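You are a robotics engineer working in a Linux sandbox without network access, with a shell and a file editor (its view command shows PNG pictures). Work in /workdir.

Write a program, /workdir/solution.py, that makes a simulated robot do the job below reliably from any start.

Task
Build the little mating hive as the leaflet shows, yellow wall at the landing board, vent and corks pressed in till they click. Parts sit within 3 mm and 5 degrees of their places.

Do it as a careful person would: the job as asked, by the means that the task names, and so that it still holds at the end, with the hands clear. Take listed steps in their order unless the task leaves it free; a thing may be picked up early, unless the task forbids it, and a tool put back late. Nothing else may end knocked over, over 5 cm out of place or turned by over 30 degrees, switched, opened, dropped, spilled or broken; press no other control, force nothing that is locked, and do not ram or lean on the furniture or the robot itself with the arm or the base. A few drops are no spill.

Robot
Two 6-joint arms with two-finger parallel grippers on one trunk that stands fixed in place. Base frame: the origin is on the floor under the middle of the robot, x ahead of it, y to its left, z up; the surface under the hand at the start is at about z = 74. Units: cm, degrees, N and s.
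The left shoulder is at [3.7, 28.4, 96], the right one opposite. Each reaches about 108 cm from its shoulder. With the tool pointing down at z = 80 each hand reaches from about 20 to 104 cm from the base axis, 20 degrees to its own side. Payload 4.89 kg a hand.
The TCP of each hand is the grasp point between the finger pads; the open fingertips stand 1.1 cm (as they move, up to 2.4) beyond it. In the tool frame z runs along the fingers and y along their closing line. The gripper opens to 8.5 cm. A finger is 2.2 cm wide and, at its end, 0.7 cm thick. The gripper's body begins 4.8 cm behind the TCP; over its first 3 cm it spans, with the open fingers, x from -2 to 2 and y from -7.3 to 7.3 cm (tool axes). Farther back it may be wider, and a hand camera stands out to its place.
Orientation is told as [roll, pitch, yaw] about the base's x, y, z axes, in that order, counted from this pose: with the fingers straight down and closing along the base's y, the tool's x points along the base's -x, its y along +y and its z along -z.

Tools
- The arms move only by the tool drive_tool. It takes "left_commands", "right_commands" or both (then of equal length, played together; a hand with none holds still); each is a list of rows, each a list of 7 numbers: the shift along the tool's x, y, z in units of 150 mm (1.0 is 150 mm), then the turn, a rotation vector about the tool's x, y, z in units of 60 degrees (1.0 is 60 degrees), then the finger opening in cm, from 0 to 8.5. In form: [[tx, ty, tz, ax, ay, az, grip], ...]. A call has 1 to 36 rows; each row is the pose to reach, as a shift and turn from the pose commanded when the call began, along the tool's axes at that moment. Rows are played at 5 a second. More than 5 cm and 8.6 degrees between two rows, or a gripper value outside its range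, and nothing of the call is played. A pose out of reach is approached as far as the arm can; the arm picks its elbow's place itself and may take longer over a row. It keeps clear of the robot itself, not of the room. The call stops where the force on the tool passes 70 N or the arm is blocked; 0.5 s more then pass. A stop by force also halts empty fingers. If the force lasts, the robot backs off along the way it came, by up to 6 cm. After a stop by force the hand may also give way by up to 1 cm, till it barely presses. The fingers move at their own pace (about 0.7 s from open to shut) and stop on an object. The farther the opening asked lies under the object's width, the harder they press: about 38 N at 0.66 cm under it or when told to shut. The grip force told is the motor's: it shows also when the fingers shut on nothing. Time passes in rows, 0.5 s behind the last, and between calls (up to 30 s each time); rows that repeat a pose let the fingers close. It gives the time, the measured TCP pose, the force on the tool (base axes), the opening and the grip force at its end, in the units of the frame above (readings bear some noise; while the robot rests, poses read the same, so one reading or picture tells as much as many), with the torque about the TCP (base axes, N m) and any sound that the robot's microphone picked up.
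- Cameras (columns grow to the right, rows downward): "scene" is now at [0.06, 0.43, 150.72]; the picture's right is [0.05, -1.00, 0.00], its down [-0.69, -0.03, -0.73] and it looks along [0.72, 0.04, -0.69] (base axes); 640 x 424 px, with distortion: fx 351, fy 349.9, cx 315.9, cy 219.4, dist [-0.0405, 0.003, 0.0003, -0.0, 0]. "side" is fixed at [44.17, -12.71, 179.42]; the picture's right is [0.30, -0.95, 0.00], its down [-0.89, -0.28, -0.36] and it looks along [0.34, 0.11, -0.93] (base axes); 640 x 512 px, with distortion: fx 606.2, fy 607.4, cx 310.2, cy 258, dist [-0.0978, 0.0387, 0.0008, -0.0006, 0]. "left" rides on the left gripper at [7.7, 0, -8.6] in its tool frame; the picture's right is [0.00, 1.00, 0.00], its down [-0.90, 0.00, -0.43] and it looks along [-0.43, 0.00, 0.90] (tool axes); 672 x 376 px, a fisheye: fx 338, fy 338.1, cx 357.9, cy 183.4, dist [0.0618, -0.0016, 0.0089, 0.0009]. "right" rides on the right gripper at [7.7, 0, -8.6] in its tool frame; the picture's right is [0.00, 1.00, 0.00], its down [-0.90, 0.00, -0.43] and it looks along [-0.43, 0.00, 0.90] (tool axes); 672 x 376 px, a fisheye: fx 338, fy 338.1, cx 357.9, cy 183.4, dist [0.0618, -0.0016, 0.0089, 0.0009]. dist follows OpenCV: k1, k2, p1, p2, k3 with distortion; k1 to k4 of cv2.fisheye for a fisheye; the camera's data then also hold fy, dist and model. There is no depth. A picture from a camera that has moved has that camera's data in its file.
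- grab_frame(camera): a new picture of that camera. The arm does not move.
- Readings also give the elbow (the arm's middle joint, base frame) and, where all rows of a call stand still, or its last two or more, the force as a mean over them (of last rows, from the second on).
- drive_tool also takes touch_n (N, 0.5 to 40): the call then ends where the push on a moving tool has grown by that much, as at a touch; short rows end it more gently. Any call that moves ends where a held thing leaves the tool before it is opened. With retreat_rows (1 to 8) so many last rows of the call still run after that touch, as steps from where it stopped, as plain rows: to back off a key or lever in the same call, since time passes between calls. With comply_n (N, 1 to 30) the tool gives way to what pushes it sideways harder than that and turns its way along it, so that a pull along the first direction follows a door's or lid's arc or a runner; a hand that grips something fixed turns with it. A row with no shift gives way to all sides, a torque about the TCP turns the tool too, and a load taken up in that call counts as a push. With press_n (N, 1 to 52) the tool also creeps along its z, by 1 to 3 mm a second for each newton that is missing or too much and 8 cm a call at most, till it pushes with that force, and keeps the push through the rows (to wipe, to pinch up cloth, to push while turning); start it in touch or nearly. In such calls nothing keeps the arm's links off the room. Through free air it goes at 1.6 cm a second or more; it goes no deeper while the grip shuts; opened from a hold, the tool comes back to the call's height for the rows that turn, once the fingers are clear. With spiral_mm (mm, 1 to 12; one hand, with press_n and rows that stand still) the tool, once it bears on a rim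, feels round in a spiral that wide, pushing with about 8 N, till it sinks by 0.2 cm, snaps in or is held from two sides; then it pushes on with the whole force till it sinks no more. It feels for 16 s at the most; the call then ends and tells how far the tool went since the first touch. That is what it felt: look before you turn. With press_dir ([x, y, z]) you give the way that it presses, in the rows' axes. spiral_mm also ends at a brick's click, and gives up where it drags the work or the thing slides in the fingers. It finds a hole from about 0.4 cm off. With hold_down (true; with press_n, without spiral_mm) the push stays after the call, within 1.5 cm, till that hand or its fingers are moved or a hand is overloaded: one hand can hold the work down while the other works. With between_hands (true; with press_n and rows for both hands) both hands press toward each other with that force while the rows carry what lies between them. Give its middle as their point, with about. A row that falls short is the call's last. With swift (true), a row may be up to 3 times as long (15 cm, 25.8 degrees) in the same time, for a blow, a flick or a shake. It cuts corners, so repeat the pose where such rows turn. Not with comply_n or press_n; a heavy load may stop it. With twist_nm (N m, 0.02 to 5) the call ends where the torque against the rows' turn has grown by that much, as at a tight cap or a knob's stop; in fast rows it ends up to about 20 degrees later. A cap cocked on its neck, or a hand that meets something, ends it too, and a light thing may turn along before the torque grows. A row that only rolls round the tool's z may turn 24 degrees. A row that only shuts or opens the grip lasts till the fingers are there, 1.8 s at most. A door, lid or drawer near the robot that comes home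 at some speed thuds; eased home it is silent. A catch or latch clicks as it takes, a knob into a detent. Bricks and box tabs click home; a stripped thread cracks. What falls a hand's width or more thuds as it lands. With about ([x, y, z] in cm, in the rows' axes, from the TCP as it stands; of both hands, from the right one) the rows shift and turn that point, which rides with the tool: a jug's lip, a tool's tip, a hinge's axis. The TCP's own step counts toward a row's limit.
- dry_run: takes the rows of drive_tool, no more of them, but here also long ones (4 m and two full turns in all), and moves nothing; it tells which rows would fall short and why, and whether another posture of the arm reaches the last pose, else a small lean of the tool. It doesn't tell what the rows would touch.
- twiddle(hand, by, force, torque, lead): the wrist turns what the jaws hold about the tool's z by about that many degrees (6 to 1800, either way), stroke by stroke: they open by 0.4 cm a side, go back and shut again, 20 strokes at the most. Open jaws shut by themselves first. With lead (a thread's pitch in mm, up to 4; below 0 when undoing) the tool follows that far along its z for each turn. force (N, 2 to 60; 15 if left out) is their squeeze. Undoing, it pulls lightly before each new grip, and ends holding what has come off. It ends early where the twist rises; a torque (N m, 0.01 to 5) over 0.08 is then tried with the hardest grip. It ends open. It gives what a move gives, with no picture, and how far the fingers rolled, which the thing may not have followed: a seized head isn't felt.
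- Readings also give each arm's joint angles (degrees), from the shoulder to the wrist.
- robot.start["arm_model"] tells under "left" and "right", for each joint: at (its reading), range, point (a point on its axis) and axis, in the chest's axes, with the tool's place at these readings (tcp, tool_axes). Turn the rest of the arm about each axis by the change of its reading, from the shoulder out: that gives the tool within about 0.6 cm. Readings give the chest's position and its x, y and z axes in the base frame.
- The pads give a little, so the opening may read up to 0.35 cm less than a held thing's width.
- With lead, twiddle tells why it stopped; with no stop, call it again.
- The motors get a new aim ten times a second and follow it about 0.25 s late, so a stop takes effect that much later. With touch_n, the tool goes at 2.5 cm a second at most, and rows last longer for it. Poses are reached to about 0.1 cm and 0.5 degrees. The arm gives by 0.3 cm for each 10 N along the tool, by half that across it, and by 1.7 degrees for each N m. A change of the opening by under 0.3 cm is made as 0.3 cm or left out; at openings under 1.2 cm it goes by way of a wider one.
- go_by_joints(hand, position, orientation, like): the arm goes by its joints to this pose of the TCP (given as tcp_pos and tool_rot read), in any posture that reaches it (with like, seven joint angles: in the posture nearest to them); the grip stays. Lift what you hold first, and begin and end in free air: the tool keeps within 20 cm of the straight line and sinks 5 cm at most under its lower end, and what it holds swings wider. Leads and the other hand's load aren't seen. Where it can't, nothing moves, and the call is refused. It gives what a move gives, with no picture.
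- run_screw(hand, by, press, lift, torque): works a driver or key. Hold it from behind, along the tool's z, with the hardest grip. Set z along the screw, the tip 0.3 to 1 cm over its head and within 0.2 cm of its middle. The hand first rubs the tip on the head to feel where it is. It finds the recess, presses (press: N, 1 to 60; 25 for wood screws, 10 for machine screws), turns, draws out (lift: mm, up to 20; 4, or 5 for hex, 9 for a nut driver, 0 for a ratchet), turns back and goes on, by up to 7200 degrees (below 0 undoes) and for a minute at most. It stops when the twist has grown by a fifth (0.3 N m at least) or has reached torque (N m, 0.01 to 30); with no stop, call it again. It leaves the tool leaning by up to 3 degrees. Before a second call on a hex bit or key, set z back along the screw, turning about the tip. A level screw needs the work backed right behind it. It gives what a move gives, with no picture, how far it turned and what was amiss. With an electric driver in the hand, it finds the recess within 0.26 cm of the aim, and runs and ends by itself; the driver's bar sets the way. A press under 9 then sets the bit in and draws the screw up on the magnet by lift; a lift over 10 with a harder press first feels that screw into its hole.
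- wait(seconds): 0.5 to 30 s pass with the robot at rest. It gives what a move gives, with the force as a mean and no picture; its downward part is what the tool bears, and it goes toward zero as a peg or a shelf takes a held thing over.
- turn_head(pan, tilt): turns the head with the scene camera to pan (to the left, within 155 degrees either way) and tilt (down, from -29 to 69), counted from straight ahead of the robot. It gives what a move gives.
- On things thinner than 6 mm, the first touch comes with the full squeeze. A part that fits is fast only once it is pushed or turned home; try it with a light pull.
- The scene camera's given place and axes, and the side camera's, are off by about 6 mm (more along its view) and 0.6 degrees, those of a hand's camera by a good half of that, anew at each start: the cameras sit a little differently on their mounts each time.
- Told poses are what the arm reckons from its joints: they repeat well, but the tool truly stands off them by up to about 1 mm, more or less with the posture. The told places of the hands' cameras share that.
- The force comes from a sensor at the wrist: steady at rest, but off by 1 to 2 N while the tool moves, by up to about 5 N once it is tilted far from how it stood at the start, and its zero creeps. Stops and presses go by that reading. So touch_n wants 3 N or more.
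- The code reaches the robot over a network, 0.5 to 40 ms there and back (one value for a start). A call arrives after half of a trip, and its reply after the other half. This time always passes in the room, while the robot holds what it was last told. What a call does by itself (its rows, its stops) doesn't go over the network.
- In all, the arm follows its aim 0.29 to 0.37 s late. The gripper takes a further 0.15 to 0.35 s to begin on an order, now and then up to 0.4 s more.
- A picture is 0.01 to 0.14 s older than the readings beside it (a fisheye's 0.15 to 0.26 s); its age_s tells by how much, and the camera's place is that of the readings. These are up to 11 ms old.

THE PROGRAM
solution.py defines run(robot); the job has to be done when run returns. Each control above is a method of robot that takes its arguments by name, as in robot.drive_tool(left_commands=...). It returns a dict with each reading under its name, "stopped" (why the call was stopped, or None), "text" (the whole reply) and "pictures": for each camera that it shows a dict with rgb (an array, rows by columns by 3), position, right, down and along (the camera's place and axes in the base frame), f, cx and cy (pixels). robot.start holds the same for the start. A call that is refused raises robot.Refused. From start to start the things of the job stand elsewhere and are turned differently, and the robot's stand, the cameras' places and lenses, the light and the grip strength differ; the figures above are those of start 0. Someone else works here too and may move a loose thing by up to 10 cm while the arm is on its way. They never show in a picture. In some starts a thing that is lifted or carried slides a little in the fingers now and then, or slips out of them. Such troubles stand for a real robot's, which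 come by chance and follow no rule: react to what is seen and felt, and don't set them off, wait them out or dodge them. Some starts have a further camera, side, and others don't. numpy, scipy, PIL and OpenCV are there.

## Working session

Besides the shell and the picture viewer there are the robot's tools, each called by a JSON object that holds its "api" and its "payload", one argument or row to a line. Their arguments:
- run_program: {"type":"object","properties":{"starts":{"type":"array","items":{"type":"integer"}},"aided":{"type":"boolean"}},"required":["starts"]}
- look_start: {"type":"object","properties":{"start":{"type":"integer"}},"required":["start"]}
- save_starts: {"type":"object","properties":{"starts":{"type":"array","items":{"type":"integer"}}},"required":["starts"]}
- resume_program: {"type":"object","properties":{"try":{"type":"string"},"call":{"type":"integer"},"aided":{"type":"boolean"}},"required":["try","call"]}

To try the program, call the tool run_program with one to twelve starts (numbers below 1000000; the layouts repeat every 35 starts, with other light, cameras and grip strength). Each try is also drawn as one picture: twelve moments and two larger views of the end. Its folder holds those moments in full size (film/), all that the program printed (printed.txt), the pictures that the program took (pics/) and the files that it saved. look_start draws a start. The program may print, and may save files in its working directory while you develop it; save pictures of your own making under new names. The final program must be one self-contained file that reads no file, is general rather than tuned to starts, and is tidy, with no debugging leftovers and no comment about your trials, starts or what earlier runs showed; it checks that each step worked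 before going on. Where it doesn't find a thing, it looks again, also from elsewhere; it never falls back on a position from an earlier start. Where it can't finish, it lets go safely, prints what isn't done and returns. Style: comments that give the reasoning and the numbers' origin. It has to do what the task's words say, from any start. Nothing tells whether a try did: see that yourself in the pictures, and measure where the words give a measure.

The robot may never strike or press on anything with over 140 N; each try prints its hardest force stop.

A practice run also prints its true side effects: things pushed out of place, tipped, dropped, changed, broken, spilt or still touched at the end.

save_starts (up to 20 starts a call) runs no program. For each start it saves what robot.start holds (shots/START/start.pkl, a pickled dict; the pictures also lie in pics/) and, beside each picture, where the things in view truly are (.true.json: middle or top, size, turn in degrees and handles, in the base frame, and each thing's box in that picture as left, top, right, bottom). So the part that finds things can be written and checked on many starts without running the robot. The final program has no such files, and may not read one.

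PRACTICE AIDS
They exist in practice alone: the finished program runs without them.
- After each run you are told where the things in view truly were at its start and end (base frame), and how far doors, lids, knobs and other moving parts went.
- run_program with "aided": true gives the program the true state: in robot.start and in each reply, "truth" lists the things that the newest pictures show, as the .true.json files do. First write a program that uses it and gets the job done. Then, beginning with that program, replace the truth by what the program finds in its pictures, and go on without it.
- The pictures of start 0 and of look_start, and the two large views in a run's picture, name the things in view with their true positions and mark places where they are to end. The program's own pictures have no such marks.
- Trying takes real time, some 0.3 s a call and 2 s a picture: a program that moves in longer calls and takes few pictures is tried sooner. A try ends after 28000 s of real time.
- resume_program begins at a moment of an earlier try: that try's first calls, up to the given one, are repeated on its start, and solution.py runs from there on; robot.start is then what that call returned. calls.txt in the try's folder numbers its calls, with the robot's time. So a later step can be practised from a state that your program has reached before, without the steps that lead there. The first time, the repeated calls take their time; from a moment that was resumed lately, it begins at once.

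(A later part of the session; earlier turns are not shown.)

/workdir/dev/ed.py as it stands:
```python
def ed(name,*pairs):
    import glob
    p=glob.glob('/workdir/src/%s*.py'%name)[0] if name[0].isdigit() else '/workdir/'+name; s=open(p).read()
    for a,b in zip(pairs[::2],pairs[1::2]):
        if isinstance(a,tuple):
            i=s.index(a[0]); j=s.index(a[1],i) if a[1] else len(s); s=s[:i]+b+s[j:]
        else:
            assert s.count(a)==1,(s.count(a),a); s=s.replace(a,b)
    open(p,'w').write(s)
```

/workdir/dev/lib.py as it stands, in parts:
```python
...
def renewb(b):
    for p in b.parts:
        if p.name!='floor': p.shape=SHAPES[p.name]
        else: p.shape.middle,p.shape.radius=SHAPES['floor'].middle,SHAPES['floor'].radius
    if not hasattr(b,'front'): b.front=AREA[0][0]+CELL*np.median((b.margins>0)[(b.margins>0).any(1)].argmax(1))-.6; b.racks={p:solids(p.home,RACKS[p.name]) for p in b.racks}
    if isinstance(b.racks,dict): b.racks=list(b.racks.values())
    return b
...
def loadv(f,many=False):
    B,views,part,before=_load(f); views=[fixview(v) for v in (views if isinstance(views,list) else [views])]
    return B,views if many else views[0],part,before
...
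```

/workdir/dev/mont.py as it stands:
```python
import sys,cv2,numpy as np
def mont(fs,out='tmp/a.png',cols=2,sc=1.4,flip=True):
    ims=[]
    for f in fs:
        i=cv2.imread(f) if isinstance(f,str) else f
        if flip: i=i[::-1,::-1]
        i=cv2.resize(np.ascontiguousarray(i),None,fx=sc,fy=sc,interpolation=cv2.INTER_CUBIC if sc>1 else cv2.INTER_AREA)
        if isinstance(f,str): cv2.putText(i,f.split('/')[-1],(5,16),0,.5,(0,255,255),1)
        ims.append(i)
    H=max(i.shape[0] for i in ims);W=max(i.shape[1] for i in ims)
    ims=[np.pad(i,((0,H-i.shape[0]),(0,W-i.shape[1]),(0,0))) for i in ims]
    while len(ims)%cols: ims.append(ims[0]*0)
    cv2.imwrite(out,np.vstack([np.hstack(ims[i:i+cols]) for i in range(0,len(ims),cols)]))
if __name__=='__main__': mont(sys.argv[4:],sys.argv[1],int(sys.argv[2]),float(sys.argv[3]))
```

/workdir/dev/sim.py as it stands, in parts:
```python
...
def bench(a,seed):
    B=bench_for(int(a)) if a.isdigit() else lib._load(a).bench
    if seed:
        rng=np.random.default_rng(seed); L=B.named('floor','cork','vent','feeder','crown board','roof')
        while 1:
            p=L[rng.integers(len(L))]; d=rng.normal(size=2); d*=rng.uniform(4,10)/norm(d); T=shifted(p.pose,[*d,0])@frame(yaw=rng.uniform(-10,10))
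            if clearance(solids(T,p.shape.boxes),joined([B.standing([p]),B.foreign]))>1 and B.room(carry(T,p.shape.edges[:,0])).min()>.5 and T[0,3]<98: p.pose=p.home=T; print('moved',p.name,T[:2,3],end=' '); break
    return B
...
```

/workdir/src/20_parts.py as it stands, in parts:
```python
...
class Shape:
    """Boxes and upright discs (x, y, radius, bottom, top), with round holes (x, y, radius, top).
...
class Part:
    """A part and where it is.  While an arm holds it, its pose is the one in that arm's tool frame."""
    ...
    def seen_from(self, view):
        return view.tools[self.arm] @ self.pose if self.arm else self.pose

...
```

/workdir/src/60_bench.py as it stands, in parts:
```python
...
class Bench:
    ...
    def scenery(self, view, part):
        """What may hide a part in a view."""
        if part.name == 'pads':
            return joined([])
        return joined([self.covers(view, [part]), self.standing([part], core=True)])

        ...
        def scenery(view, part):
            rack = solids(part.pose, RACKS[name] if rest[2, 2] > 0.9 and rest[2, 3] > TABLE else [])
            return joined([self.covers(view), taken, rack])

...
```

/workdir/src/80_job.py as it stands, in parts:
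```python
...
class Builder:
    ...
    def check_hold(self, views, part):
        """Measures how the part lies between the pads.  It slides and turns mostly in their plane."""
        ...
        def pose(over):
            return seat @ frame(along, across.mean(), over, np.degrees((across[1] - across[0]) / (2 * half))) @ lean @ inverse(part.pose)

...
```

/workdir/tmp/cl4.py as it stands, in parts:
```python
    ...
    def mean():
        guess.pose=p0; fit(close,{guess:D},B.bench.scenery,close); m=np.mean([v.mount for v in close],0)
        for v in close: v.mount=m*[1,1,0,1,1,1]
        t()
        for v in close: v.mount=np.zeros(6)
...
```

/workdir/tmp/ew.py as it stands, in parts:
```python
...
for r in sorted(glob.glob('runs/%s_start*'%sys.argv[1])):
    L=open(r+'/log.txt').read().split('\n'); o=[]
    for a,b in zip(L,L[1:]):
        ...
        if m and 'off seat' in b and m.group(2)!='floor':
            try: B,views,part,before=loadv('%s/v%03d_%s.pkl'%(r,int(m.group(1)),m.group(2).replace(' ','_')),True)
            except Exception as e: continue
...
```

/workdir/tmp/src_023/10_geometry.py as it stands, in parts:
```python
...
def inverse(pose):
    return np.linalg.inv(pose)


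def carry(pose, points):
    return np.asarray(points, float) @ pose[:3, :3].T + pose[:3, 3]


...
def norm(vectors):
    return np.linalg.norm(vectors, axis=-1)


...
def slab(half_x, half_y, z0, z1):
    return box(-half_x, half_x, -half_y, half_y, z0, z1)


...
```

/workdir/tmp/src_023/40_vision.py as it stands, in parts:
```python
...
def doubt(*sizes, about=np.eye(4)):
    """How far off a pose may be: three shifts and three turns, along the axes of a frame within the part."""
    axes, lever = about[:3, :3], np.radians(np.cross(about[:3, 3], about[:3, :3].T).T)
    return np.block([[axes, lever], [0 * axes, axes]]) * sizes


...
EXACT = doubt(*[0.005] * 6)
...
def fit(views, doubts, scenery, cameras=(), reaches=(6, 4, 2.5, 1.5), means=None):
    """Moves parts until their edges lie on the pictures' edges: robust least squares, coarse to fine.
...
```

View /workdir/tmp/a.png

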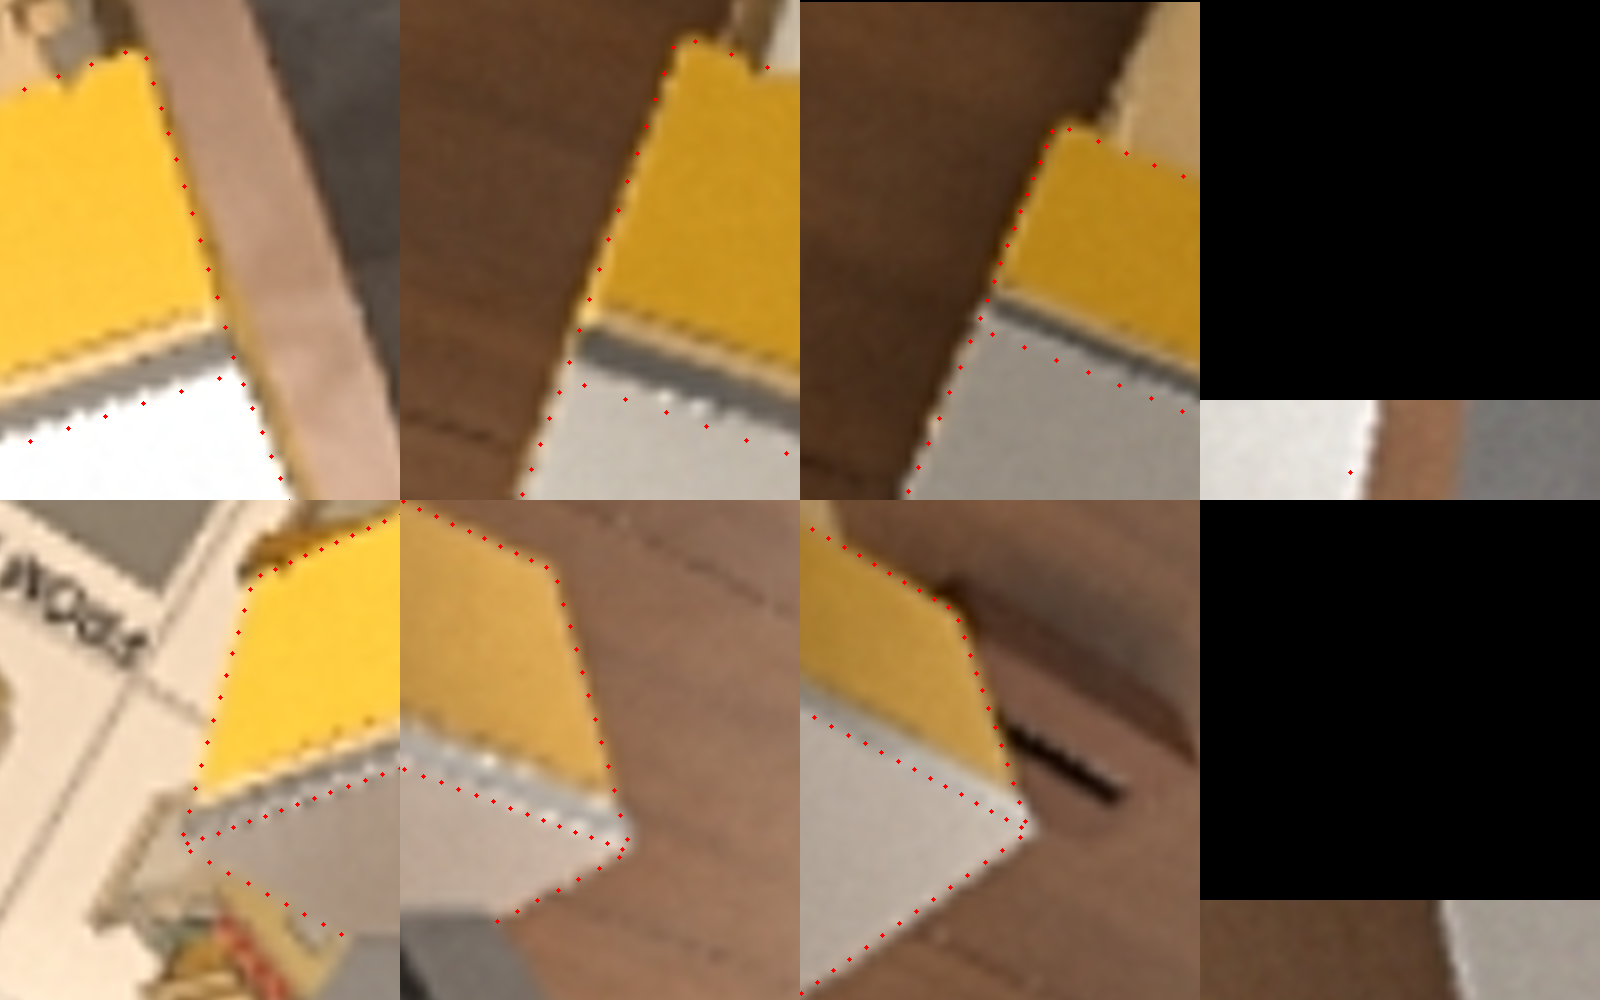

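```bash
cd /workdir && cat > tmp/fd.py <<'EOF'
from lib import *
import re
D=[]
for r in sorted(glob.glob('runs/023_start*')):
    for f in sorted(glob.glob(r+'/v*_roof.pkl'))[-3:]:
        B,views,part,before=loadv(f,True); D.append((B,views,part,part.pose,[v.mount for v in views]))
print(len(D))
def mk(L=12.45,W=7.65,H1=3.2,dL=.1,H=3.75,l=3.95,w=.85,top=5.75):
    return Shape([slab(L,W,0,H1),slab(L+dL,W+dL,H1,H),slab(l,w,H,top)])
def score(**k):
    sh=mk(**k); o=[]
    for B,views,part,T,M in D:
        p=Part('roof',T,sh,part.arm)
        for v,m in zip(views,M): v.mount=m
        fit(views,{p:doubt(.2,.2,.2,1,1,1) if part.arm else doubt(.2,.2,.05,.1,.1,1)},lambda v,_:B.bench.scenery(v,part),views[1:],reaches=(3,2,1.5)); o.append(p.hits)
    return np.mean(o)
P=dict(dL=.1,H=3.75,H1=3.2,L=12.45,W=7.65,l=3.95,w=.85,top=5.75)
for it in range(2):
  for k in P:
    vs=P[k]+np.array([-.2,-.1,-.05,0,.05,.1,.2]); s=np.array([score(**{**P,k:v}) for v in vs]); print(k,vs,s.round(1),flush=True); P[k]=round(float(vs[s.argmax()]),2)
print(P)
EOF
time ./py tmp/fd.py
```

```text
36
dL [-0.1   0.    0.05  0.1   0.15  0.2   0.3 ] [283.  301.8 308.3 335.2 325.  308.1 259.4]
H [3.55 3.65 3.7  3.75 3.8  3.85 3.95] [323.8 333.2 334.6 335.2 330.  321.  294.8]
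H1 [3.   3.1  3.15 3.2  3.25 3.3  3.4 ] [310.3 321.1 329.1 335.2 336.7 346.3 350.8]
L [12.25 12.35 12.4  12.45 12.5  12.55 12.65] [327.1 341.9 346.9 350.8 353.5 352.3 341.9]
W [7.45 7.55 7.6  7.65 7.7  7.75 7.85] [285.6 352.5 356.1 353.5 349.3 340.9 299.4]
l [3.75 3.85 3.9  3.95 4.   4.05 4.15] [347.9 351.6 355.1 356.1 353.8 352.  345.7]
w [0.65 0.75 0.8  0.85 0.9  0.95 1.05] [327.5 331.3 334.1 356.1 357.7 328.6 314.6]
top [5.55 5.65 5.7  5.75 5.8  5.85 5.95] [349.9 356.4 358.7 357.7 352.1 345.7 335.6]
dL [-0.1   0.    0.05  0.1   0.15  0.2   0.3 ] [251.6 285.4 303.  358.7 356.  347.3 313.7]
H [3.55 3.65 3.7  3.75 3.8  3.85 3.95] [314.7 339.3 351.3 358.7 357.4 352.1 334.7]
H1 [3.2  3.3  3.35 3.4  3.45 3.5  3.6 ] [336.8 352.6 358.8 358.7 352.2 338.5 331.1]
L [12.3  12.4  12.45 12.5  12.55 12.6  12.7 ] [353.  360.  359.4 358.8 353.8 347.7 336.6]
W [7.4  7.5  7.55 7.6  7.65 7.7  7.8 ] [248.4 332.  350.7 360.  364.4 364.7 341.9]
l [3.75 3.85 3.9  3.95 4.   4.05 4.15] [360.2 366.7 369.1 365.7 362.1 361.7 357.9]
w [0.7  0.8  0.85 0.9  0.95 1.   1.1 ] [332.9 334.2 345.6 369.1 339.6 320.4 313.6]
top [5.5  5.6  5.65 5.7  5.75 5.8  5.9 ] [352.9 366.1 369.5 369.1 364.1 357.3 349. ]
{'dL': 0.1, 'H': 3.75, 'H1': 3.35, 'L': 12.4, 'W': 7.7, 'l': 3.9, 'w': 0.9, 'top': 5.65}
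real	0m39.727s
user	0m39.215s
sys	0m0.311s
```

```bash
cd /workdir && cat > tmp/e6.py <<'EOF'
from ed import ed
ed('20',"Shape([slab(12.45, 7.65, 0, 3.75), slab(3.95, 0.85, 3.75, 5.75)])","Shape([slab(12.45, 7.65, 0, 3.37), slab(12.55, 7.75, 3.37, 3.76), slab(3.9, 0.88, 3.76, 5.7)])")
EOF
./py tmp/e6.py; cat > tmp/joint.py <<'EOF'
from lib import *
import re,collections
R=collections.defaultdict(list); v3=lambda s:np.array(s.split(),float)
for r in sorted(glob.glob('runs/023_start*')+glob.glob('runs/022_start*')+glob.glob('runs/020_start*')):
    L=open(r+'/log.txt').read().split('\n')
    for a,b,c in zip(L,L[1:],L[2:]):
        m=re.match(r'\s*(\d+)\s+sight#\d+ floor  sup.*TRUE-est \[(.*?)\]',a); n=re.match(r'\s*(\d+)\s+sight#\d+ (.*) held .*TRUE-est \[(.*?)\]',c)
        if m and n and n.group(2)=='roof':
            B,views,part,before=loadv('%s/v%03d_%s.pkl'%(r,int(m.group(1)),n.group(2).replace(' ','_')),True); renewb(B.bench)
            if len(views)<2 or abs(v3(n.group(3))).max()>.6: continue
            h=B.hive; mid=lambda p:carry(p.seen_from(views[0]),[0,0,2.875] if p is part else [0,-1.5,6.9])
            true=[mid(p)+p.seen_from(views[0])[:3,:3]@v3(e) for p,e in((h,m.group(2)),(part,n.group(3)))]
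            err=lambda:((true[1]-mid(part))-(true[0]-mid(h)))@h.pose[:3,:3]
            row=[err()]; h0,p0,m0=h.pose,part.pose,views[1].mount
            part.pose=before; B.check_hold(views,part); row.append(err()); s=part.support
            for _ in range(2):
                fit(views,{h:doubt(.3,.3,.03,.05,.05,1),part:doubt(.3,.03,.2,.5,1,.15,about=inverse(before))},B.bench.scenery,views[1:],reaches=(4,2.5,1.5,1.5),means=[h0,before])
            row.append(err()); R[part.name].append(np.r_[(*row,s,part.support)])
for k,v in R.items():
    v=np.array(v); print(v); print('%-12s n=%d rms'%(k,len(v)),np.sqrt((v**2).mean(0)),'\nmean',v.mean(0),'max xy',[norm(v[:,i:i+2]).max().round(2) for i in(0,3,6)])
EOF
./py tmp/joint.py
```

```text
[[-0.13  0.11 -0.13 -0.06  0.09 -0.05 -0.05  0.07 -0.03  0.8   0.85]
 [-0.09 -0.16 -0.12 -0.02 -0.06 -0.1   0.02  0.03  0.04  0.68  0.83]
 [-0.14  0.04  0.07 -0.05  0.01  0.14 -0.05  0.11  0.13  0.6   0.78]
 [-0.17 -0.05 -0.11 -0.09 -0.   -0.02 -0.07  0.05  0.03  0.71  0.87]
 [-0.06  0.   -0.   -0.08 -0.04  0.12 -0.05 -0.01  0.11  0.65  0.73]
 [-0.13  0.18 -0.12 -0.08  0.16 -0.05 -0.06  0.13 -0.07  0.77  0.82]
 [-0.09 -0.04  0.15  0.   -0.05  0.2  -0.06  0.1   0.01  0.53  0.72]
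 [-0.05 -0.   -0.13  0.01 -0.01 -0.07  0.02  0.07  0.    0.76  0.87]
 [-0.15  0.01  0.11 -0.08 -0.05  0.11 -0.06  0.03  0.1   0.65  0.81]
 [-0.05  0.09  0.12  0.02  0.05  0.12  0.01  0.17  0.06  0.54  0.72]
 [ 0.08  0.22 -0.04  0.    0.15  0.02  0.01  0.18  0.01  0.79  0.84]
 [-0.12  0.15  0.07 -0.2   0.2   0.04 -0.2   0.21  0.04  0.68  0.78]
 [-0.03 -0.12 -0.22  0.04 -0.13  0.18  0.02 -0.03  0.11  0.64  0.71]
 [-0.14  0.16  0.1  -0.07  0.11  0.19 -0.07  0.14  0.05  0.61  0.82]
 [-0.11 -0.07  0.05 -0.04 -0.08  0.12 -0.04 -0.01  0.11  0.5   0.52]
 [-0.14  0.18 -0.09 -0.15  0.15  0.01 -0.14  0.14  0.01  0.7   0.77]
 [-0.06  0.15 -0.05  0.    0.2  -0.04 -0.01  0.18 -0.06  0.56  0.7 ]
 [ 0.16  0.19  0.01  0.07  0.13  0.08  0.09  0.15  0.04  0.7   0.81]]
roof         n=18 rms [0.11 0.13 0.11 0.08 0.11 0.11 0.07 0.12 0.07 0.66 0.78] 
mean [-0.08  0.06 -0.02 -0.04  0.05  0.06 -0.04  0.1   0.04  0.66  0.77] max xy [np.float64(0.25), np.float64(0.28), np.float64(0.29)]
```

```bash
cd /workdir && cat > tmp/joint.py <<'EOF'
from lib import *
import re,collections
R=collections.defaultdict(list); v3=lambda s:np.array(s.split(),float)
for r in sorted(glob.glob('runs/023_start*')+glob.glob('runs/022_start*')+glob.glob('runs/020_start*')):
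    L=open(r+'/log.txt').read().split('\n')
    for i,(a,b,c) in enumerate(zip(L,L[1:],L[2:])):
        m=re.match(r'\s*(\d+)\s+sight#\d+ floor  sup.*TRUE-est \[(.*?)\]',a); n=re.match(r'\s*(\d+)\s+sight#\d+ (.*) held .*TRUE-est \[(.*?)\]',c)
        if m and n and n.group(2)=='roof':
            B,views,part,before=loadv('%s/v%03d_%s.pkl'%(r,int(m.group(1)),n.group(2).replace(' ','_')),True); renewb(B.bench)
            if len(views)<2 or abs(v3(n.group(3))).max()>.6: continue
            prev=[l for l in L[:i] if re.match(r'\s*\d+\s+sight#\d+ floor  sup',l)][-1]
            B0,v0,h0,_=loadv('%s/v%03d_floor.pkl'%(r,int(prev.split()[0])),True)
            h=B.hive; mid=lambda p:carry(p.seen_from(views[0]),[0,0,2.875] if p is part else [0,-1.5,6.9])
            true=[mid(p)+p.seen_from(views[0])[:3,:3]@v3(e) for p,e in((h,m.group(2)),(part,n.group(3)))]
            err=lambda:((true[1]-mid(part))-(true[0]-mid(h)))@h.pose[:3,:3]
            part.pose=before; B.check_hold(views,part); row=[err()]
            h.pose=h0.pose; views[1].mount=np.zeros(6); fit(views[1:],{h:EXACT},B.bench.scenery,views[1:]); sh=h.support
            part.pose=before; B.check_hold(views,part); row.append(err()); s=part.support
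            part.pose=before; B.check_hold(views[:1],part); row.append(err())
            print(r[5:],v0[0].arm.side,views[0].arm.side,'%4d'%h0.hits,np.r_[(*row,sh,s,part.support)])
            if v0[0].arm.side==views[0].arm.side: R[part.name].append(np.r_[(*row,s,part.support)])
for k,v in R.items():
    v=np.array(v); print('%-12s n=%d rms'%(k,len(v)),np.sqrt((v**2).mean(0)),'\nmean',v.mean(0),'max xy',[norm(v[:,i:i+2]).max().round(2) for i in(0,3,6)])
EOF
./py tmp/joint.py
```

```text
020_start109 right left  404 [-0.06  0.09 -0.05 -0.04 -0.02 -0.01 -0.16 -0.04 -0.02  0.7   0.73  0.78]
020_start110 right left  220 [-0.02 -0.06 -0.1  -0.02 -0.07 -0.11  0.23 -0.21  0.06  0.67  0.67  0.85]
020_start111 left left  292 [-0.05  0.01  0.14 -0.05  0.02  0.16 -0.06 -0.04  0.12  0.58  0.55  0.82]
020_start116 right left  243 [-0.09 -0.   -0.02 -0.1  -0.01 -0.03 -0.04 -0.07  0.03  0.68  0.7   0.85]
022_start124 left left  303 [-0.08 -0.04  0.12  0.02 -0.09  0.12 -0.13 -0.1   0.1   0.57  0.68  0.73]
022_start125 right left  326 [-0.08  0.16 -0.05 -0.04  0.22 -0.06  0.09  0.2  -0.07  0.64  0.69  0.75]
023_start128 left left  307 [ 0.   -0.05  0.2   0.   -0.01  0.21 -0.18 -0.03 -0.02  0.5   0.56  0.73]
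023_start129 left left  320 [ 0.01 -0.01 -0.07 -0.01 -0.06 -0.11  0.08 -0.05 -0.01  0.71  0.72  0.86]
023_start130 left left  320 [-0.08 -0.05  0.11 -0.09 -0.03  0.1  -0.09 -0.07  0.08  0.7   0.66  0.79]
023_start131 left left  362 [ 0.02  0.05  0.12  0.    0.11  0.12 -0.05  0.11  0.02  0.67  0.57  0.71]
023_start132 left left  195 [ 0.    0.15  0.02  0.01  0.16  0.05 -0.09  0.14 -0.01  0.71  0.74  0.84]
023_start133 left left  346 [-0.2   0.2   0.04 -0.19  0.19  0.07 -0.26  0.17  0.01  0.61  0.59  0.72]
023_start134 left left  373 [ 0.04 -0.13  0.18  0.02 -0.1   0.16 -0.29 -0.09  0.1   0.6   0.66  0.71]
023_start135 left left  329 [-0.07  0.11  0.19 -0.09  0.16  0.09 -0.09  0.14  0.03  0.59  0.62  0.77]
023_start136 right left  314 [-0.04 -0.08  0.12 -0.04 -0.09  0.12 -0.24 -0.08  0.1   0.42  0.5   0.57]
023_start137 left left  338 [-0.15  0.15  0.01 -0.15  0.12  0.01 -0.05  0.15 -0.01  0.6   0.7   0.64]
023_start138 right left  377 [ 0.    0.2  -0.04  0.02  0.27 -0.07  0.01  0.27 -0.08  0.51  0.57  0.72]
023_start139 right left  262 [ 0.07  0.13  0.08  0.07  0.12  0.09 -0.08  0.1   0.01  0.61  0.69  0.85]
roof         n=11 rms [0.09 0.11 0.13 0.09 0.11 0.12 0.15 0.11 0.06 0.64 0.76] 
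mean [-0.05  0.04  0.1  -0.05  0.04  0.09 -0.11  0.03  0.04  0.64  0.76] max xy [np.float64(0.28), np.float64(0.27), np.float64(0.31)]
```

```bash
cd /workdir && for r in runs/023_start1*; do echo "$r: $(grep 'off seat.*crown' $r/log.txt | sed 's/.*TRUE//;s/yaw.*//') roof $(grep 'off seat.*roof' $r/log.txt | sed 's/.*seat//;s/yaw.*//')"; sed -n '/STEP 15/,$p' $r/log.txt | grep "floor  sup\|roof held\|roof  sup" | tail -4 | sed 's/hits.*TRUE-est//;s/z \[.*//' ; done | head -70
```

```text
runs/023_start128:  [-0.1 -0.1 -0. ]  roof  0.14 roof TRUE [-0.1   0.    0.03] 
859   sight#859 floor  sup 0.49  [0.03 0.03 0.  ] yaw -0.1 tilt 0 (est 0.0) 
859   sight#859 roof held sup 0.40  [0.06 0.01 0.15] yaw 0.1 tilt 0 (est 0.8) 
878   sight#878 floor  sup 0.56  [0.03 0.04 0.  ] yaw -0.0 tilt 0 (est 0.0) 
878   sight#878 roof  sup 0.53  [ 0.05 -0.08  0.03] yaw 0.1 tilt 0 (est 0.0) 
runs/023_start129:  [ 0.1  0.1 -0. ]  roof  0.06 roof TRUE [-0.1  -0.1   0.03] 
578   sight#578 floor  sup 0.69  [-0.08 -0.03  0.  ] yaw -0.1 tilt 0 (est 0.0) 
578   sight#578 roof held sup 0.77  [-0.13 -0.03 -0.13] yaw -0.1 tilt 0 (est 0.3) 
595   sight#595 floor  sup 0.80  [-0.07 -0.04  0.  ] yaw -0.0 tilt 0 (est 0.0) 
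595   sight#595 roof  sup 0.68  [-0.15 -0.12  0.03] yaw -0.0 tilt 0 (est 0.0) 
runs/023_start130:  [-0.07  0.   -0.  ]  roof  0.22 roof TRUE [-0.07  0.1   0.03] 
518   sight#518 floor  sup 0.69  [-0.01  0.01  0.  ] yaw 0.6 tilt 0 (est 0.0) 
518   sight#518 roof held sup 0.55  [-0.16  0.02  0.11] yaw 0.5 tilt 0 (est 0.5) 
537   sight#537 floor  sup 0.77  [-0.  0.  0.] yaw 0.6 tilt 0 (est 0.0) 
537   sight#537 roof  sup 0.53  [-0.09  0.02  0.03] yaw 0.5 tilt 0 (est 0.0) 
runs/023_start131:  [-0.1 -0.1 -0. ]  roof  0.20 roof TRUE [0.   0.   0.03] 
524   sight#524 floor  sup 0.65  [-0.1  -0.06  0.  ] yaw 0.1 tilt 0 (est 0.0) 
524   sight#524 roof held sup 0.53  [ 0.15 -0.03  0.12] yaw 0.2 tilt 1 (est 1.0) 
543   sight#543 floor  sup 0.71  [-0.08 -0.1   0.  ] yaw 0.1 tilt 0 (est 0.0) 
543   sight#543 roof  sup 0.60  [0.07 0.04 0.03] yaw 0.3 tilt 0 (est 0.0) 
runs/023_start132:  [-0.1 -0.1 -0. ]  roof  0.23 roof TRUE [0.1  0.2  0.03] 
643   sight#643 floor  sup 0.71  [ 0.16 -0.16  0.  ] yaw 0.2 tilt 0 (est 0.0) 
643   sight#643 roof held sup 0.64  [-0.24 -0.06 -0.04] yaw 0.0 tilt 0 (est 0.2) 
661   sight#661 floor  sup 0.78  [ 0.16 -0.16  0.  ] yaw 0.1 tilt 0 (est 0.0) 
661   sight#661 roof  sup 0.59  [-0.2   0.01  0.03] yaw -0.0 tilt 0 (est 0.0) 
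runs/023_start133:  [ 0.1 -0.1 -0. ]  roof  0.65 roof TRUE [-0.1  -0.1   0.03] 
538   sight#538 floor  sup 0.59  [0.05 0.   0.  ] yaw -0.0 tilt 0 (est 0.0) 
538   sight#538 roof held sup 0.42  [-0.07  0.15  0.07] yaw 0.4 tilt 0 (est 0.3) 
563   sight#563 floor  sup 0.65  [0.05 0.02 0.  ] yaw 0.1 tilt 0 (est 0.0) 
563   sight#563 roof  sup 0.62  [-0.15  0.12  0.03] yaw 0.2 tilt 0 (est 0.0) 
runs/023_start134:  [ 0.  0. -0.]  roof  0.31 roof TRUE [-0.02 -0.1   0.03] 
515   sight#515 floor  sup 0.58  [-0.1   0.15  0.  ] yaw -0.0 tilt 0 (est 0.0) 
515   sight#515 roof held sup 0.32  [-0.13  0.03 -0.22] yaw -0.1 tilt 1 (est 0.9) 
533   sight#533 floor  sup 0.71  [-0.12  0.17  0.  ] yaw 0.0 tilt 0 (est 0.0) 
533   sight#533 roof  sup 0.62  [-0.09  0.16  0.03] yaw 0.1 tilt 0 (est 0.0) 
runs/023_start135:  [-0.1  0.  -0. ]  roof  0.26 roof TRUE [-0.2   0.1   0.03] 
530   sight#530 floor  sup 0.57  [-0.03 -0.06  0.  ] yaw -0.2 tilt 0 (est 0.0) 
530   sight#530 roof held sup 0.56  [ 0.17 -0.1   0.1 ] yaw -0.3 tilt 0 (est 0.4) 
550   sight#550 floor  sup 0.68  [-0.02 -0.07  0.  ] yaw -0.2 tilt 0 (est 0.0) 
550   sight#550 roof  sup 0.59  [0.13 0.02 0.03] yaw -0.5 tilt 0 (est 0.0) 
runs/023_start136:  [-0.05 -0.07 -0.  ]  roof  0.25 roof TRUE [-0.15 -0.05  0.03] 
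529   sight#529 floor  sup 0.42  [ 0.01 -0.09  0.  ] yaw -0.1 tilt 0 (est 0.0) 
529   sight#529 roof held sup 0.42  [-0.1  -0.16  0.05] yaw -0.3 tilt 0 (est 0.6) 
546   sight#546 floor  sup 0.49  [ 0.01 -0.09  0.  ] yaw -0.1 tilt 0 (est 0.0) 
546   sight#546 roof  sup 0.56  [-0.07 -0.09  0.03] yaw 0.3 tilt 0 (est 0.0) 
runs/023_start137:  [ 0.  -0.1 -0. ]  roof  0.06 roof TRUE [-0.2   0.1   0.03] 
523   sight#523 floor  sup 0.60  [ 0.02 -0.03  0.  ] yaw -0.1 tilt 0 (est 0.0) 
523   sight#523 roof held sup 0.49  [-0.12  0.15 -0.09] yaw -0.1 tilt 0 (est 0.5) 
541   sight#541 floor  sup 0.69  [ 0.02 -0.04  0.  ] yaw -0.1 tilt 0 (est 0.0) 
541   sight#541 roof  sup 0.63  [-0.2   0.06  0.03] yaw -0.1 tilt 0 (est 0.0) 
runs/023_start138:  [ 0.  -0.1 -0. ]  roof  0.21 roof TRUE [-0.1   0.2   0.03] 
507   sight#507 floor  sup 0.49  [-0.09 -0.03  0.  ] yaw 0.1 tilt 0 (est 0.0) 
507   sight#507 roof held sup 0.37  [-0.15  0.12 -0.05] yaw -0.0 tilt 1 (est 0.8) 
525   sight#525 floor  sup 0.61  [-0.07 -0.04  0.  ] yaw 0.1 tilt 0 (est 0.0) 
525   sight#525 roof  sup 0.55  [-0.16  0.09  0.03] yaw 0.1 tilt 0 (est 0.0) 
runs/023_start139:  [ 0.1  0.  -0. ]  roof  0.07 roof TRUE [0.1  0.2  0.03] 
535   sight#535 floor  sup 0.60  [ 0.04 -0.09  0.  ] yaw 0.3 tilt 0 (est 0.0) 
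535   sight#535 roof held sup 0.61  [0.2  0.1  0.01] yaw 0.4 tilt 0 (est 0.2) 
554   sight#554 floor  sup 0.71  [ 0.02 -0.11  0.  ] yaw 0.3 tilt 0 (est 0.0) 
554   sight#554 roof  sup 0.62  [0.12 0.07 0.03] yaw -0.0 tilt 0 (est 0.0) 
```

```bash
cd /workdir && sed -n '/STEP 15/,$p' runs/023_start133/log.txt | cut -c1-200; for s in 10 16 4; do sed -n '/STEP 15/,$p' runs/019_start$s/log.txt | grep -v slid | cut -c1-170; done; ls tmp/falls | grep -i roof
```

```text
527 STEP 15 roof t=1648
528 PLAN roof (80.94 54.03 74.00 y0.4) left grip [-0.63  0.    6.57] tilt -15 drop 0 cost 1.6
530   sight#530 roof  sup 0.78 hits 176 [-0.05  0.01  0.    0.    0.    0.04] TRUE-est [ 0.21 -0.04  0.03] yaw -0.4 tilt 0 (est 0.0) z [74.0, 79.8]
538   sight#538 floor  sup 0.59 hits 389 [ 0.11  0.01 -0.   -0.    0.    0.49] TRUE-est [0.05 0.   0.  ] yaw -0.0 tilt 0 (est 0.0) z [74.0, 87.8]
538    agree [array([-0.07, -0.2 ,  0.03, -0.22,  0.11,  0.03])] 0.6
538   sight#538 roof held sup 0.42 hits 191 + [ 0.17 -0.04 -0.05  0.38  0.11 -0.1 ] TRUE-est [-0.07  0.15  0.07] yaw 0.4 tilt 0 (est 0.3) z [90.8, 96.6]
538    slid 0.42 [ 0.17 -0.04 -0.05  0.39  0.14 -0.09] TRUE-est [-0.07  0.15  0.08] yaw 0.4 tilt 0 (est 0.3) z [90.8, 96.6]
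538    slid 0.55 [ 0.09  0.16 -0.22  0.92  0.81  0.41] TRUE-est [-0.02 -0.02  0.25] yaw -0.1 tilt 0 (est 1.2) z [90.8, 96.6]
550    touched 2.14
559    bears -0.2 [ 0.14 -0.1   2.38 17.01 19.99  9.  ] -0.71 0.0 [0. 0.]
563   sight#563 floor  sup 0.65 hits 220 [ 0.   -0.01  0.   -0.   -0.   -0.15] TRUE-est [0.05 0.02 0.  ] yaw 0.1 tilt 0 (est 0.0) z [74.0, 87.8]
563    agree [array([-0.01,  0.07, -0.04,  0.05, -0.  ,  0.06])] 0.66
563   sight#563 roof  sup 0.62 hits 355 + [ 0.1  -0.21  0.   -0.   -0.   -0.03] TRUE-est [-0.15  0.12  0.03] yaw 0.2 tilt 0 (est 0.0) z [84.8, 90.6]
563    off seat 0.65 roof TRUE [-0.1  -0.1   0.03] yaw 0.0 tilt 0
565 END t=1770
484 STEP 15 roof t=1372
485 PLAN roof (87.67 43.61 74.00 y-176.3) left grip [ 3.21 -0.    6.6 ] tilt -30 drop 0 cost 3.8
487   sight#487 roof  sup 0.77 hits 193 [ 0.13 -0.09  0.    0.    0.   -0.09] TRUE-est [-0.17 -0.    0.03] yaw 0.4 tilt 0 (est 0.0) z [74.0, 79.8]
495   sight#495 floor  sup 0.57 hits 388 [-0.06  0.09  0.    0.   -0.    0.17] TRUE-est [-0.04 -0.05  0.  ] yaw -0.2 tilt 0 (est 0.0) z [74.0, 87.8]
495    agree [array([-0.12, -0.21,  0.05, -0.23,  0.18,  0.05])] 0.58
495   sight#495 roof held sup 0.40 hits 177 + [-0.13 -0.07 -0.29 -0.76 -3.09 -0.2 ] TRUE-est [ 0.03  0.02 -0.01] yaw -0.0 tilt 3 (est 3.3) z [90.8, 97.9]
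498    touched 3.95
500    bears 3.65 [ -2.52   0.54   2.05 -17.86  53.05 -17.  ] -1.42 0.0 [0. 0.]
501    bears 3.65 [ -2.08   0.36   1.67 -11.89  39.03 -11.  ] -1.21 -0.05 [0.1 0. ]
511    touched 0.89
514    bears 0.44 [  0.36   1.42   2.81 -12.88  44.04  -6.  ] -1.33 -0.1 [-0.1  0. ]
518   sight#518 floor  sup 0.71 hits 233 [-0.   -0.02 -0.   -0.    0.   -0.13] TRUE-est [-0.03 -0.03  0.  ] yaw -0.0 tilt 0 (est 0.0) z [74.0, 87.8]
518    agree [array([-0.04, -0.09,  0.07, -0.04,  0.06, -0.01])] 0.71
518   sight#518 roof  sup 0.52 hits 319 + [-0.1  -0.13  0.   -0.    0.    0.18] TRUE-est [0.03 0.06 0.03] yaw -0.2 tilt 0 (est 0.0) z [84.8, 90.6]
518    off seat 0.46 roof TRUE [0.1  0.1  0.03] yaw 0.0 tilt 0
520 END t=1526
501 STEP 15 roof t=1385
502 PLAN roof (88.18 49.10 74.00 y-175.3) left grip [ 1.21 -0.    6.6 ] tilt -30 drop 0 cost 3.0
504   sight#504 roof  sup 0.82 hits 200 [ 0.12  0.   -0.    0.    0.   -0.09] TRUE-est [-0.14 -0.    0.03] yaw 0.3 tilt 0 (est 0.0) z [74.0, 79.8]
512   sight#512 floor  sup 0.62 hits 417 [-0.16  0.07  0.    0.    0.    0.18] TRUE-est [ 0.08 -0.11  0.  ] yaw 0.0 tilt 0 (est 0.0) z [74.0, 87.8]
512    agree [array([-0.1 , -0.14,  0.15, -0.04,  0.17, -0.02])] 0.63
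512   sight#512 roof held sup 0.58 hits 246 + [-0.31  0.02  0.09  0.03 -0.4  -0.01] TRUE-est [ 0.18  0.01 -0.04] yaw 0.3 tilt 0 (est 0.3) z [91.9, 97.8]
520    bears 2.65 [-2.4  -0.4   2.16 11.   13.   -1.  ] 0.1 0.0 [0. 0.]
521    bears 2.65 [-1.66 -0.93  1.72 11.   21.    0.  ] -0.48 0.0 [0.1 0.1]
522    bears 2.65 [ -1.93   0.84   1.78   6.    30.   -20.  ] -0.79 -0.05 [-0.1  0.1]
528    touched 1.19
532    bears 0.59 [ -1.7    2.48   1.9   22.     1.   -42.  ] 0.42 -0.1 [-0.2  0.1]
533    bears 0.59 [ -1.76   2.47   1.92  17.    -2.   -33.  ] 0.56 -0.05 [-0.2 -0.1]
534    bears 0.59 [ -2.25   5.24   2.79  28.   -18.    -5.  ] 0.94 0.0 [-0.2 -0.2]
537    bears 0.29 [ -2.27   2.37   2.25  15.    16.   -27.  ] -0.05 0.05 [-0.2  0. ]
541   sight#541 floor  sup 0.74 hits 239 [-0.02  0.07  0.    0.    0.    0.12] TRUE-est [ 0.1  -0.18  0.  ] yaw -0.1 tilt 0 (est 0.0) z [74.0, 87.8]
541    agree [array([-0.05, -0.15,  0.18, -0.02,  0.11, -0.06])] 0.75
541   sight#541 roof  sup 0.63 hits 371 + [-0.05  0.01 -0.    0.    0.   -0.14] TRUE-est [ 0.15 -0.03  0.03] yaw 0.0 tilt 0 (est 0.0) z [84.8, 90.6]
541    off seat 0.15 roof TRUE [-0.2   0.2   0.03] yaw 0.0 tilt 0
543 END t=1556
468 STEP 15 roof t=1322
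469 PLAN roof (84.51 53.37 74.00 y-5.0) left grip [-0.63  0.    6.57] tilt -15 drop 0 cost 1.2
471   sight#471 roof  sup 0.78 hits 178 [-0.14  0.01 -0.    0.    0.    0.  ] TRUE-est [0.13 0.01 0.03] yaw 0.0 tilt 0 (est 0.0) z [74.0, 79.8]
479   sight#479 floor  sup 0.65 hits 444 [-0.02  0.13 -0.    0.    0.    0.18] TRUE-est [-0.02 -0.16  0.  ] yaw -0.5 tilt 0 (est 0.0) z [74.0, 87.8]
479    agree [array([-0.09, -0.16, -0.01, -0.24,  0.13,  0.07])] 0.66
479   sight#479 roof held sup 0.57 hits 270 + [ 0.37 -0.16  0.1  -0.13 -0.28  0.02] TRUE-est [-0.19  0.14 -0.04] yaw -0.3 tilt 0 (est 0.4) z [91.9, 97.8]
486    bears 2.8 [ -0.63   0.16   1.67 -25.98   2.23   0.  ] 0.09 0.0 [0. 0.]
487    bears 2.8 [  0.37  -1.54   2.55 -35.96   4.32   1.  ] -0.21 0.0 [0.1 0.1]
492    bears 2.2 [ 0.21 -1.23  1.62 -2.86 16.03  7.  ] -0.86 0.0 [-0.1 -0.1]
500    bears 0.1 [ 0.14 -0.01  2.75 -0.05 -6.   -1.  ] 0.15 -0.05 [-0.2 -0.1]
504   sight#504 floor  sup 0.77 hits 250 [ 0.02  0.01 -0.   -0.   -0.   -0.13] TRUE-est [-0.03 -0.17  0.  ] yaw -0.4 tilt 0 (est 0.0) z [74.0, 87.8]
504    agree [array([-0.04,  0.03, -0.01,  0.03,  0.04,  0.06])] 0.77
504   sight#504 roof  sup 0.57 hits 321 + [-0.01 -0.23  0.    0.    0.    0.12] TRUE-est [-0.21  0.17  0.03] yaw 0.5 tilt 0 (est 0.0) z [84.8, 90.6]
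504    off seat 0.67 roof TRUE [-0.2   0.1   0.03] yaw 1.0 tilt 0
506 END t=1479
roof_10_17_10.pkl
roof_10_17_11.pkl
roof_10_17_70.pkl
roof_10_17_71.pkl
roof_13_18_70.pkl
roof_13_18_71.pkl
roof_14_19_70.pkl
roof_14_19_71.pkl
roof_16_18_70.pkl
roof_16_18_71.pkl
roof_19_17_70.pkl
roof_19_17_71.pkl
roof_22_18_70.pkl
roof_22_18_71.pkl
roof_24_18_10.pkl
roof_24_18_11.pkl
roof_25_18_70.pkl
roof_25_18_71.pkl
roof_27_18_10.pkl
roof_27_18_11.pkl
roof_28_18_70.pkl
roof_28_18_71.pkl
roof_31_18_10.pkl
roof_31_18_11.pkl
roof_31_18_70.pkl
roof_31_18_71.pkl
roof_4_17_10.pkl
roof_4_17_11.pkl
roof_4_17_70.pkl
roof_4_17_71.pkl
roof_5_19_70.pkl
roof_5_19_71.pkl
roof_7_18_70.pkl
roof_7_18_71.pkl
roof_8_18_10.pkl
roof_8_18_11.pkl
```

```bash
cd /workdir && wc -l src/*.py && ls runs | tail -20
```

```text
    16 src/00_head.py
   155 src/10_geometry.py
   170 src/20_parts.py
   197 src/30_arm.py
   163 src/40_vision.py
   172 src/50_finding.py
    98 src/55_space.py
   243 src/60_bench.py
   303 src/70_planning.py
   160 src/75_righting.py
   663 src/80_job.py
  2340 total
021_start111
021_start116
022_start122
022_start123
022_start124
022_start125
022_start126
022_start127
023_start128
023_start129
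023_start130
023_start131
023_start132
023_start133
023_start134
023_start135
023_start136
023_start137
023_start138
023_start139
```

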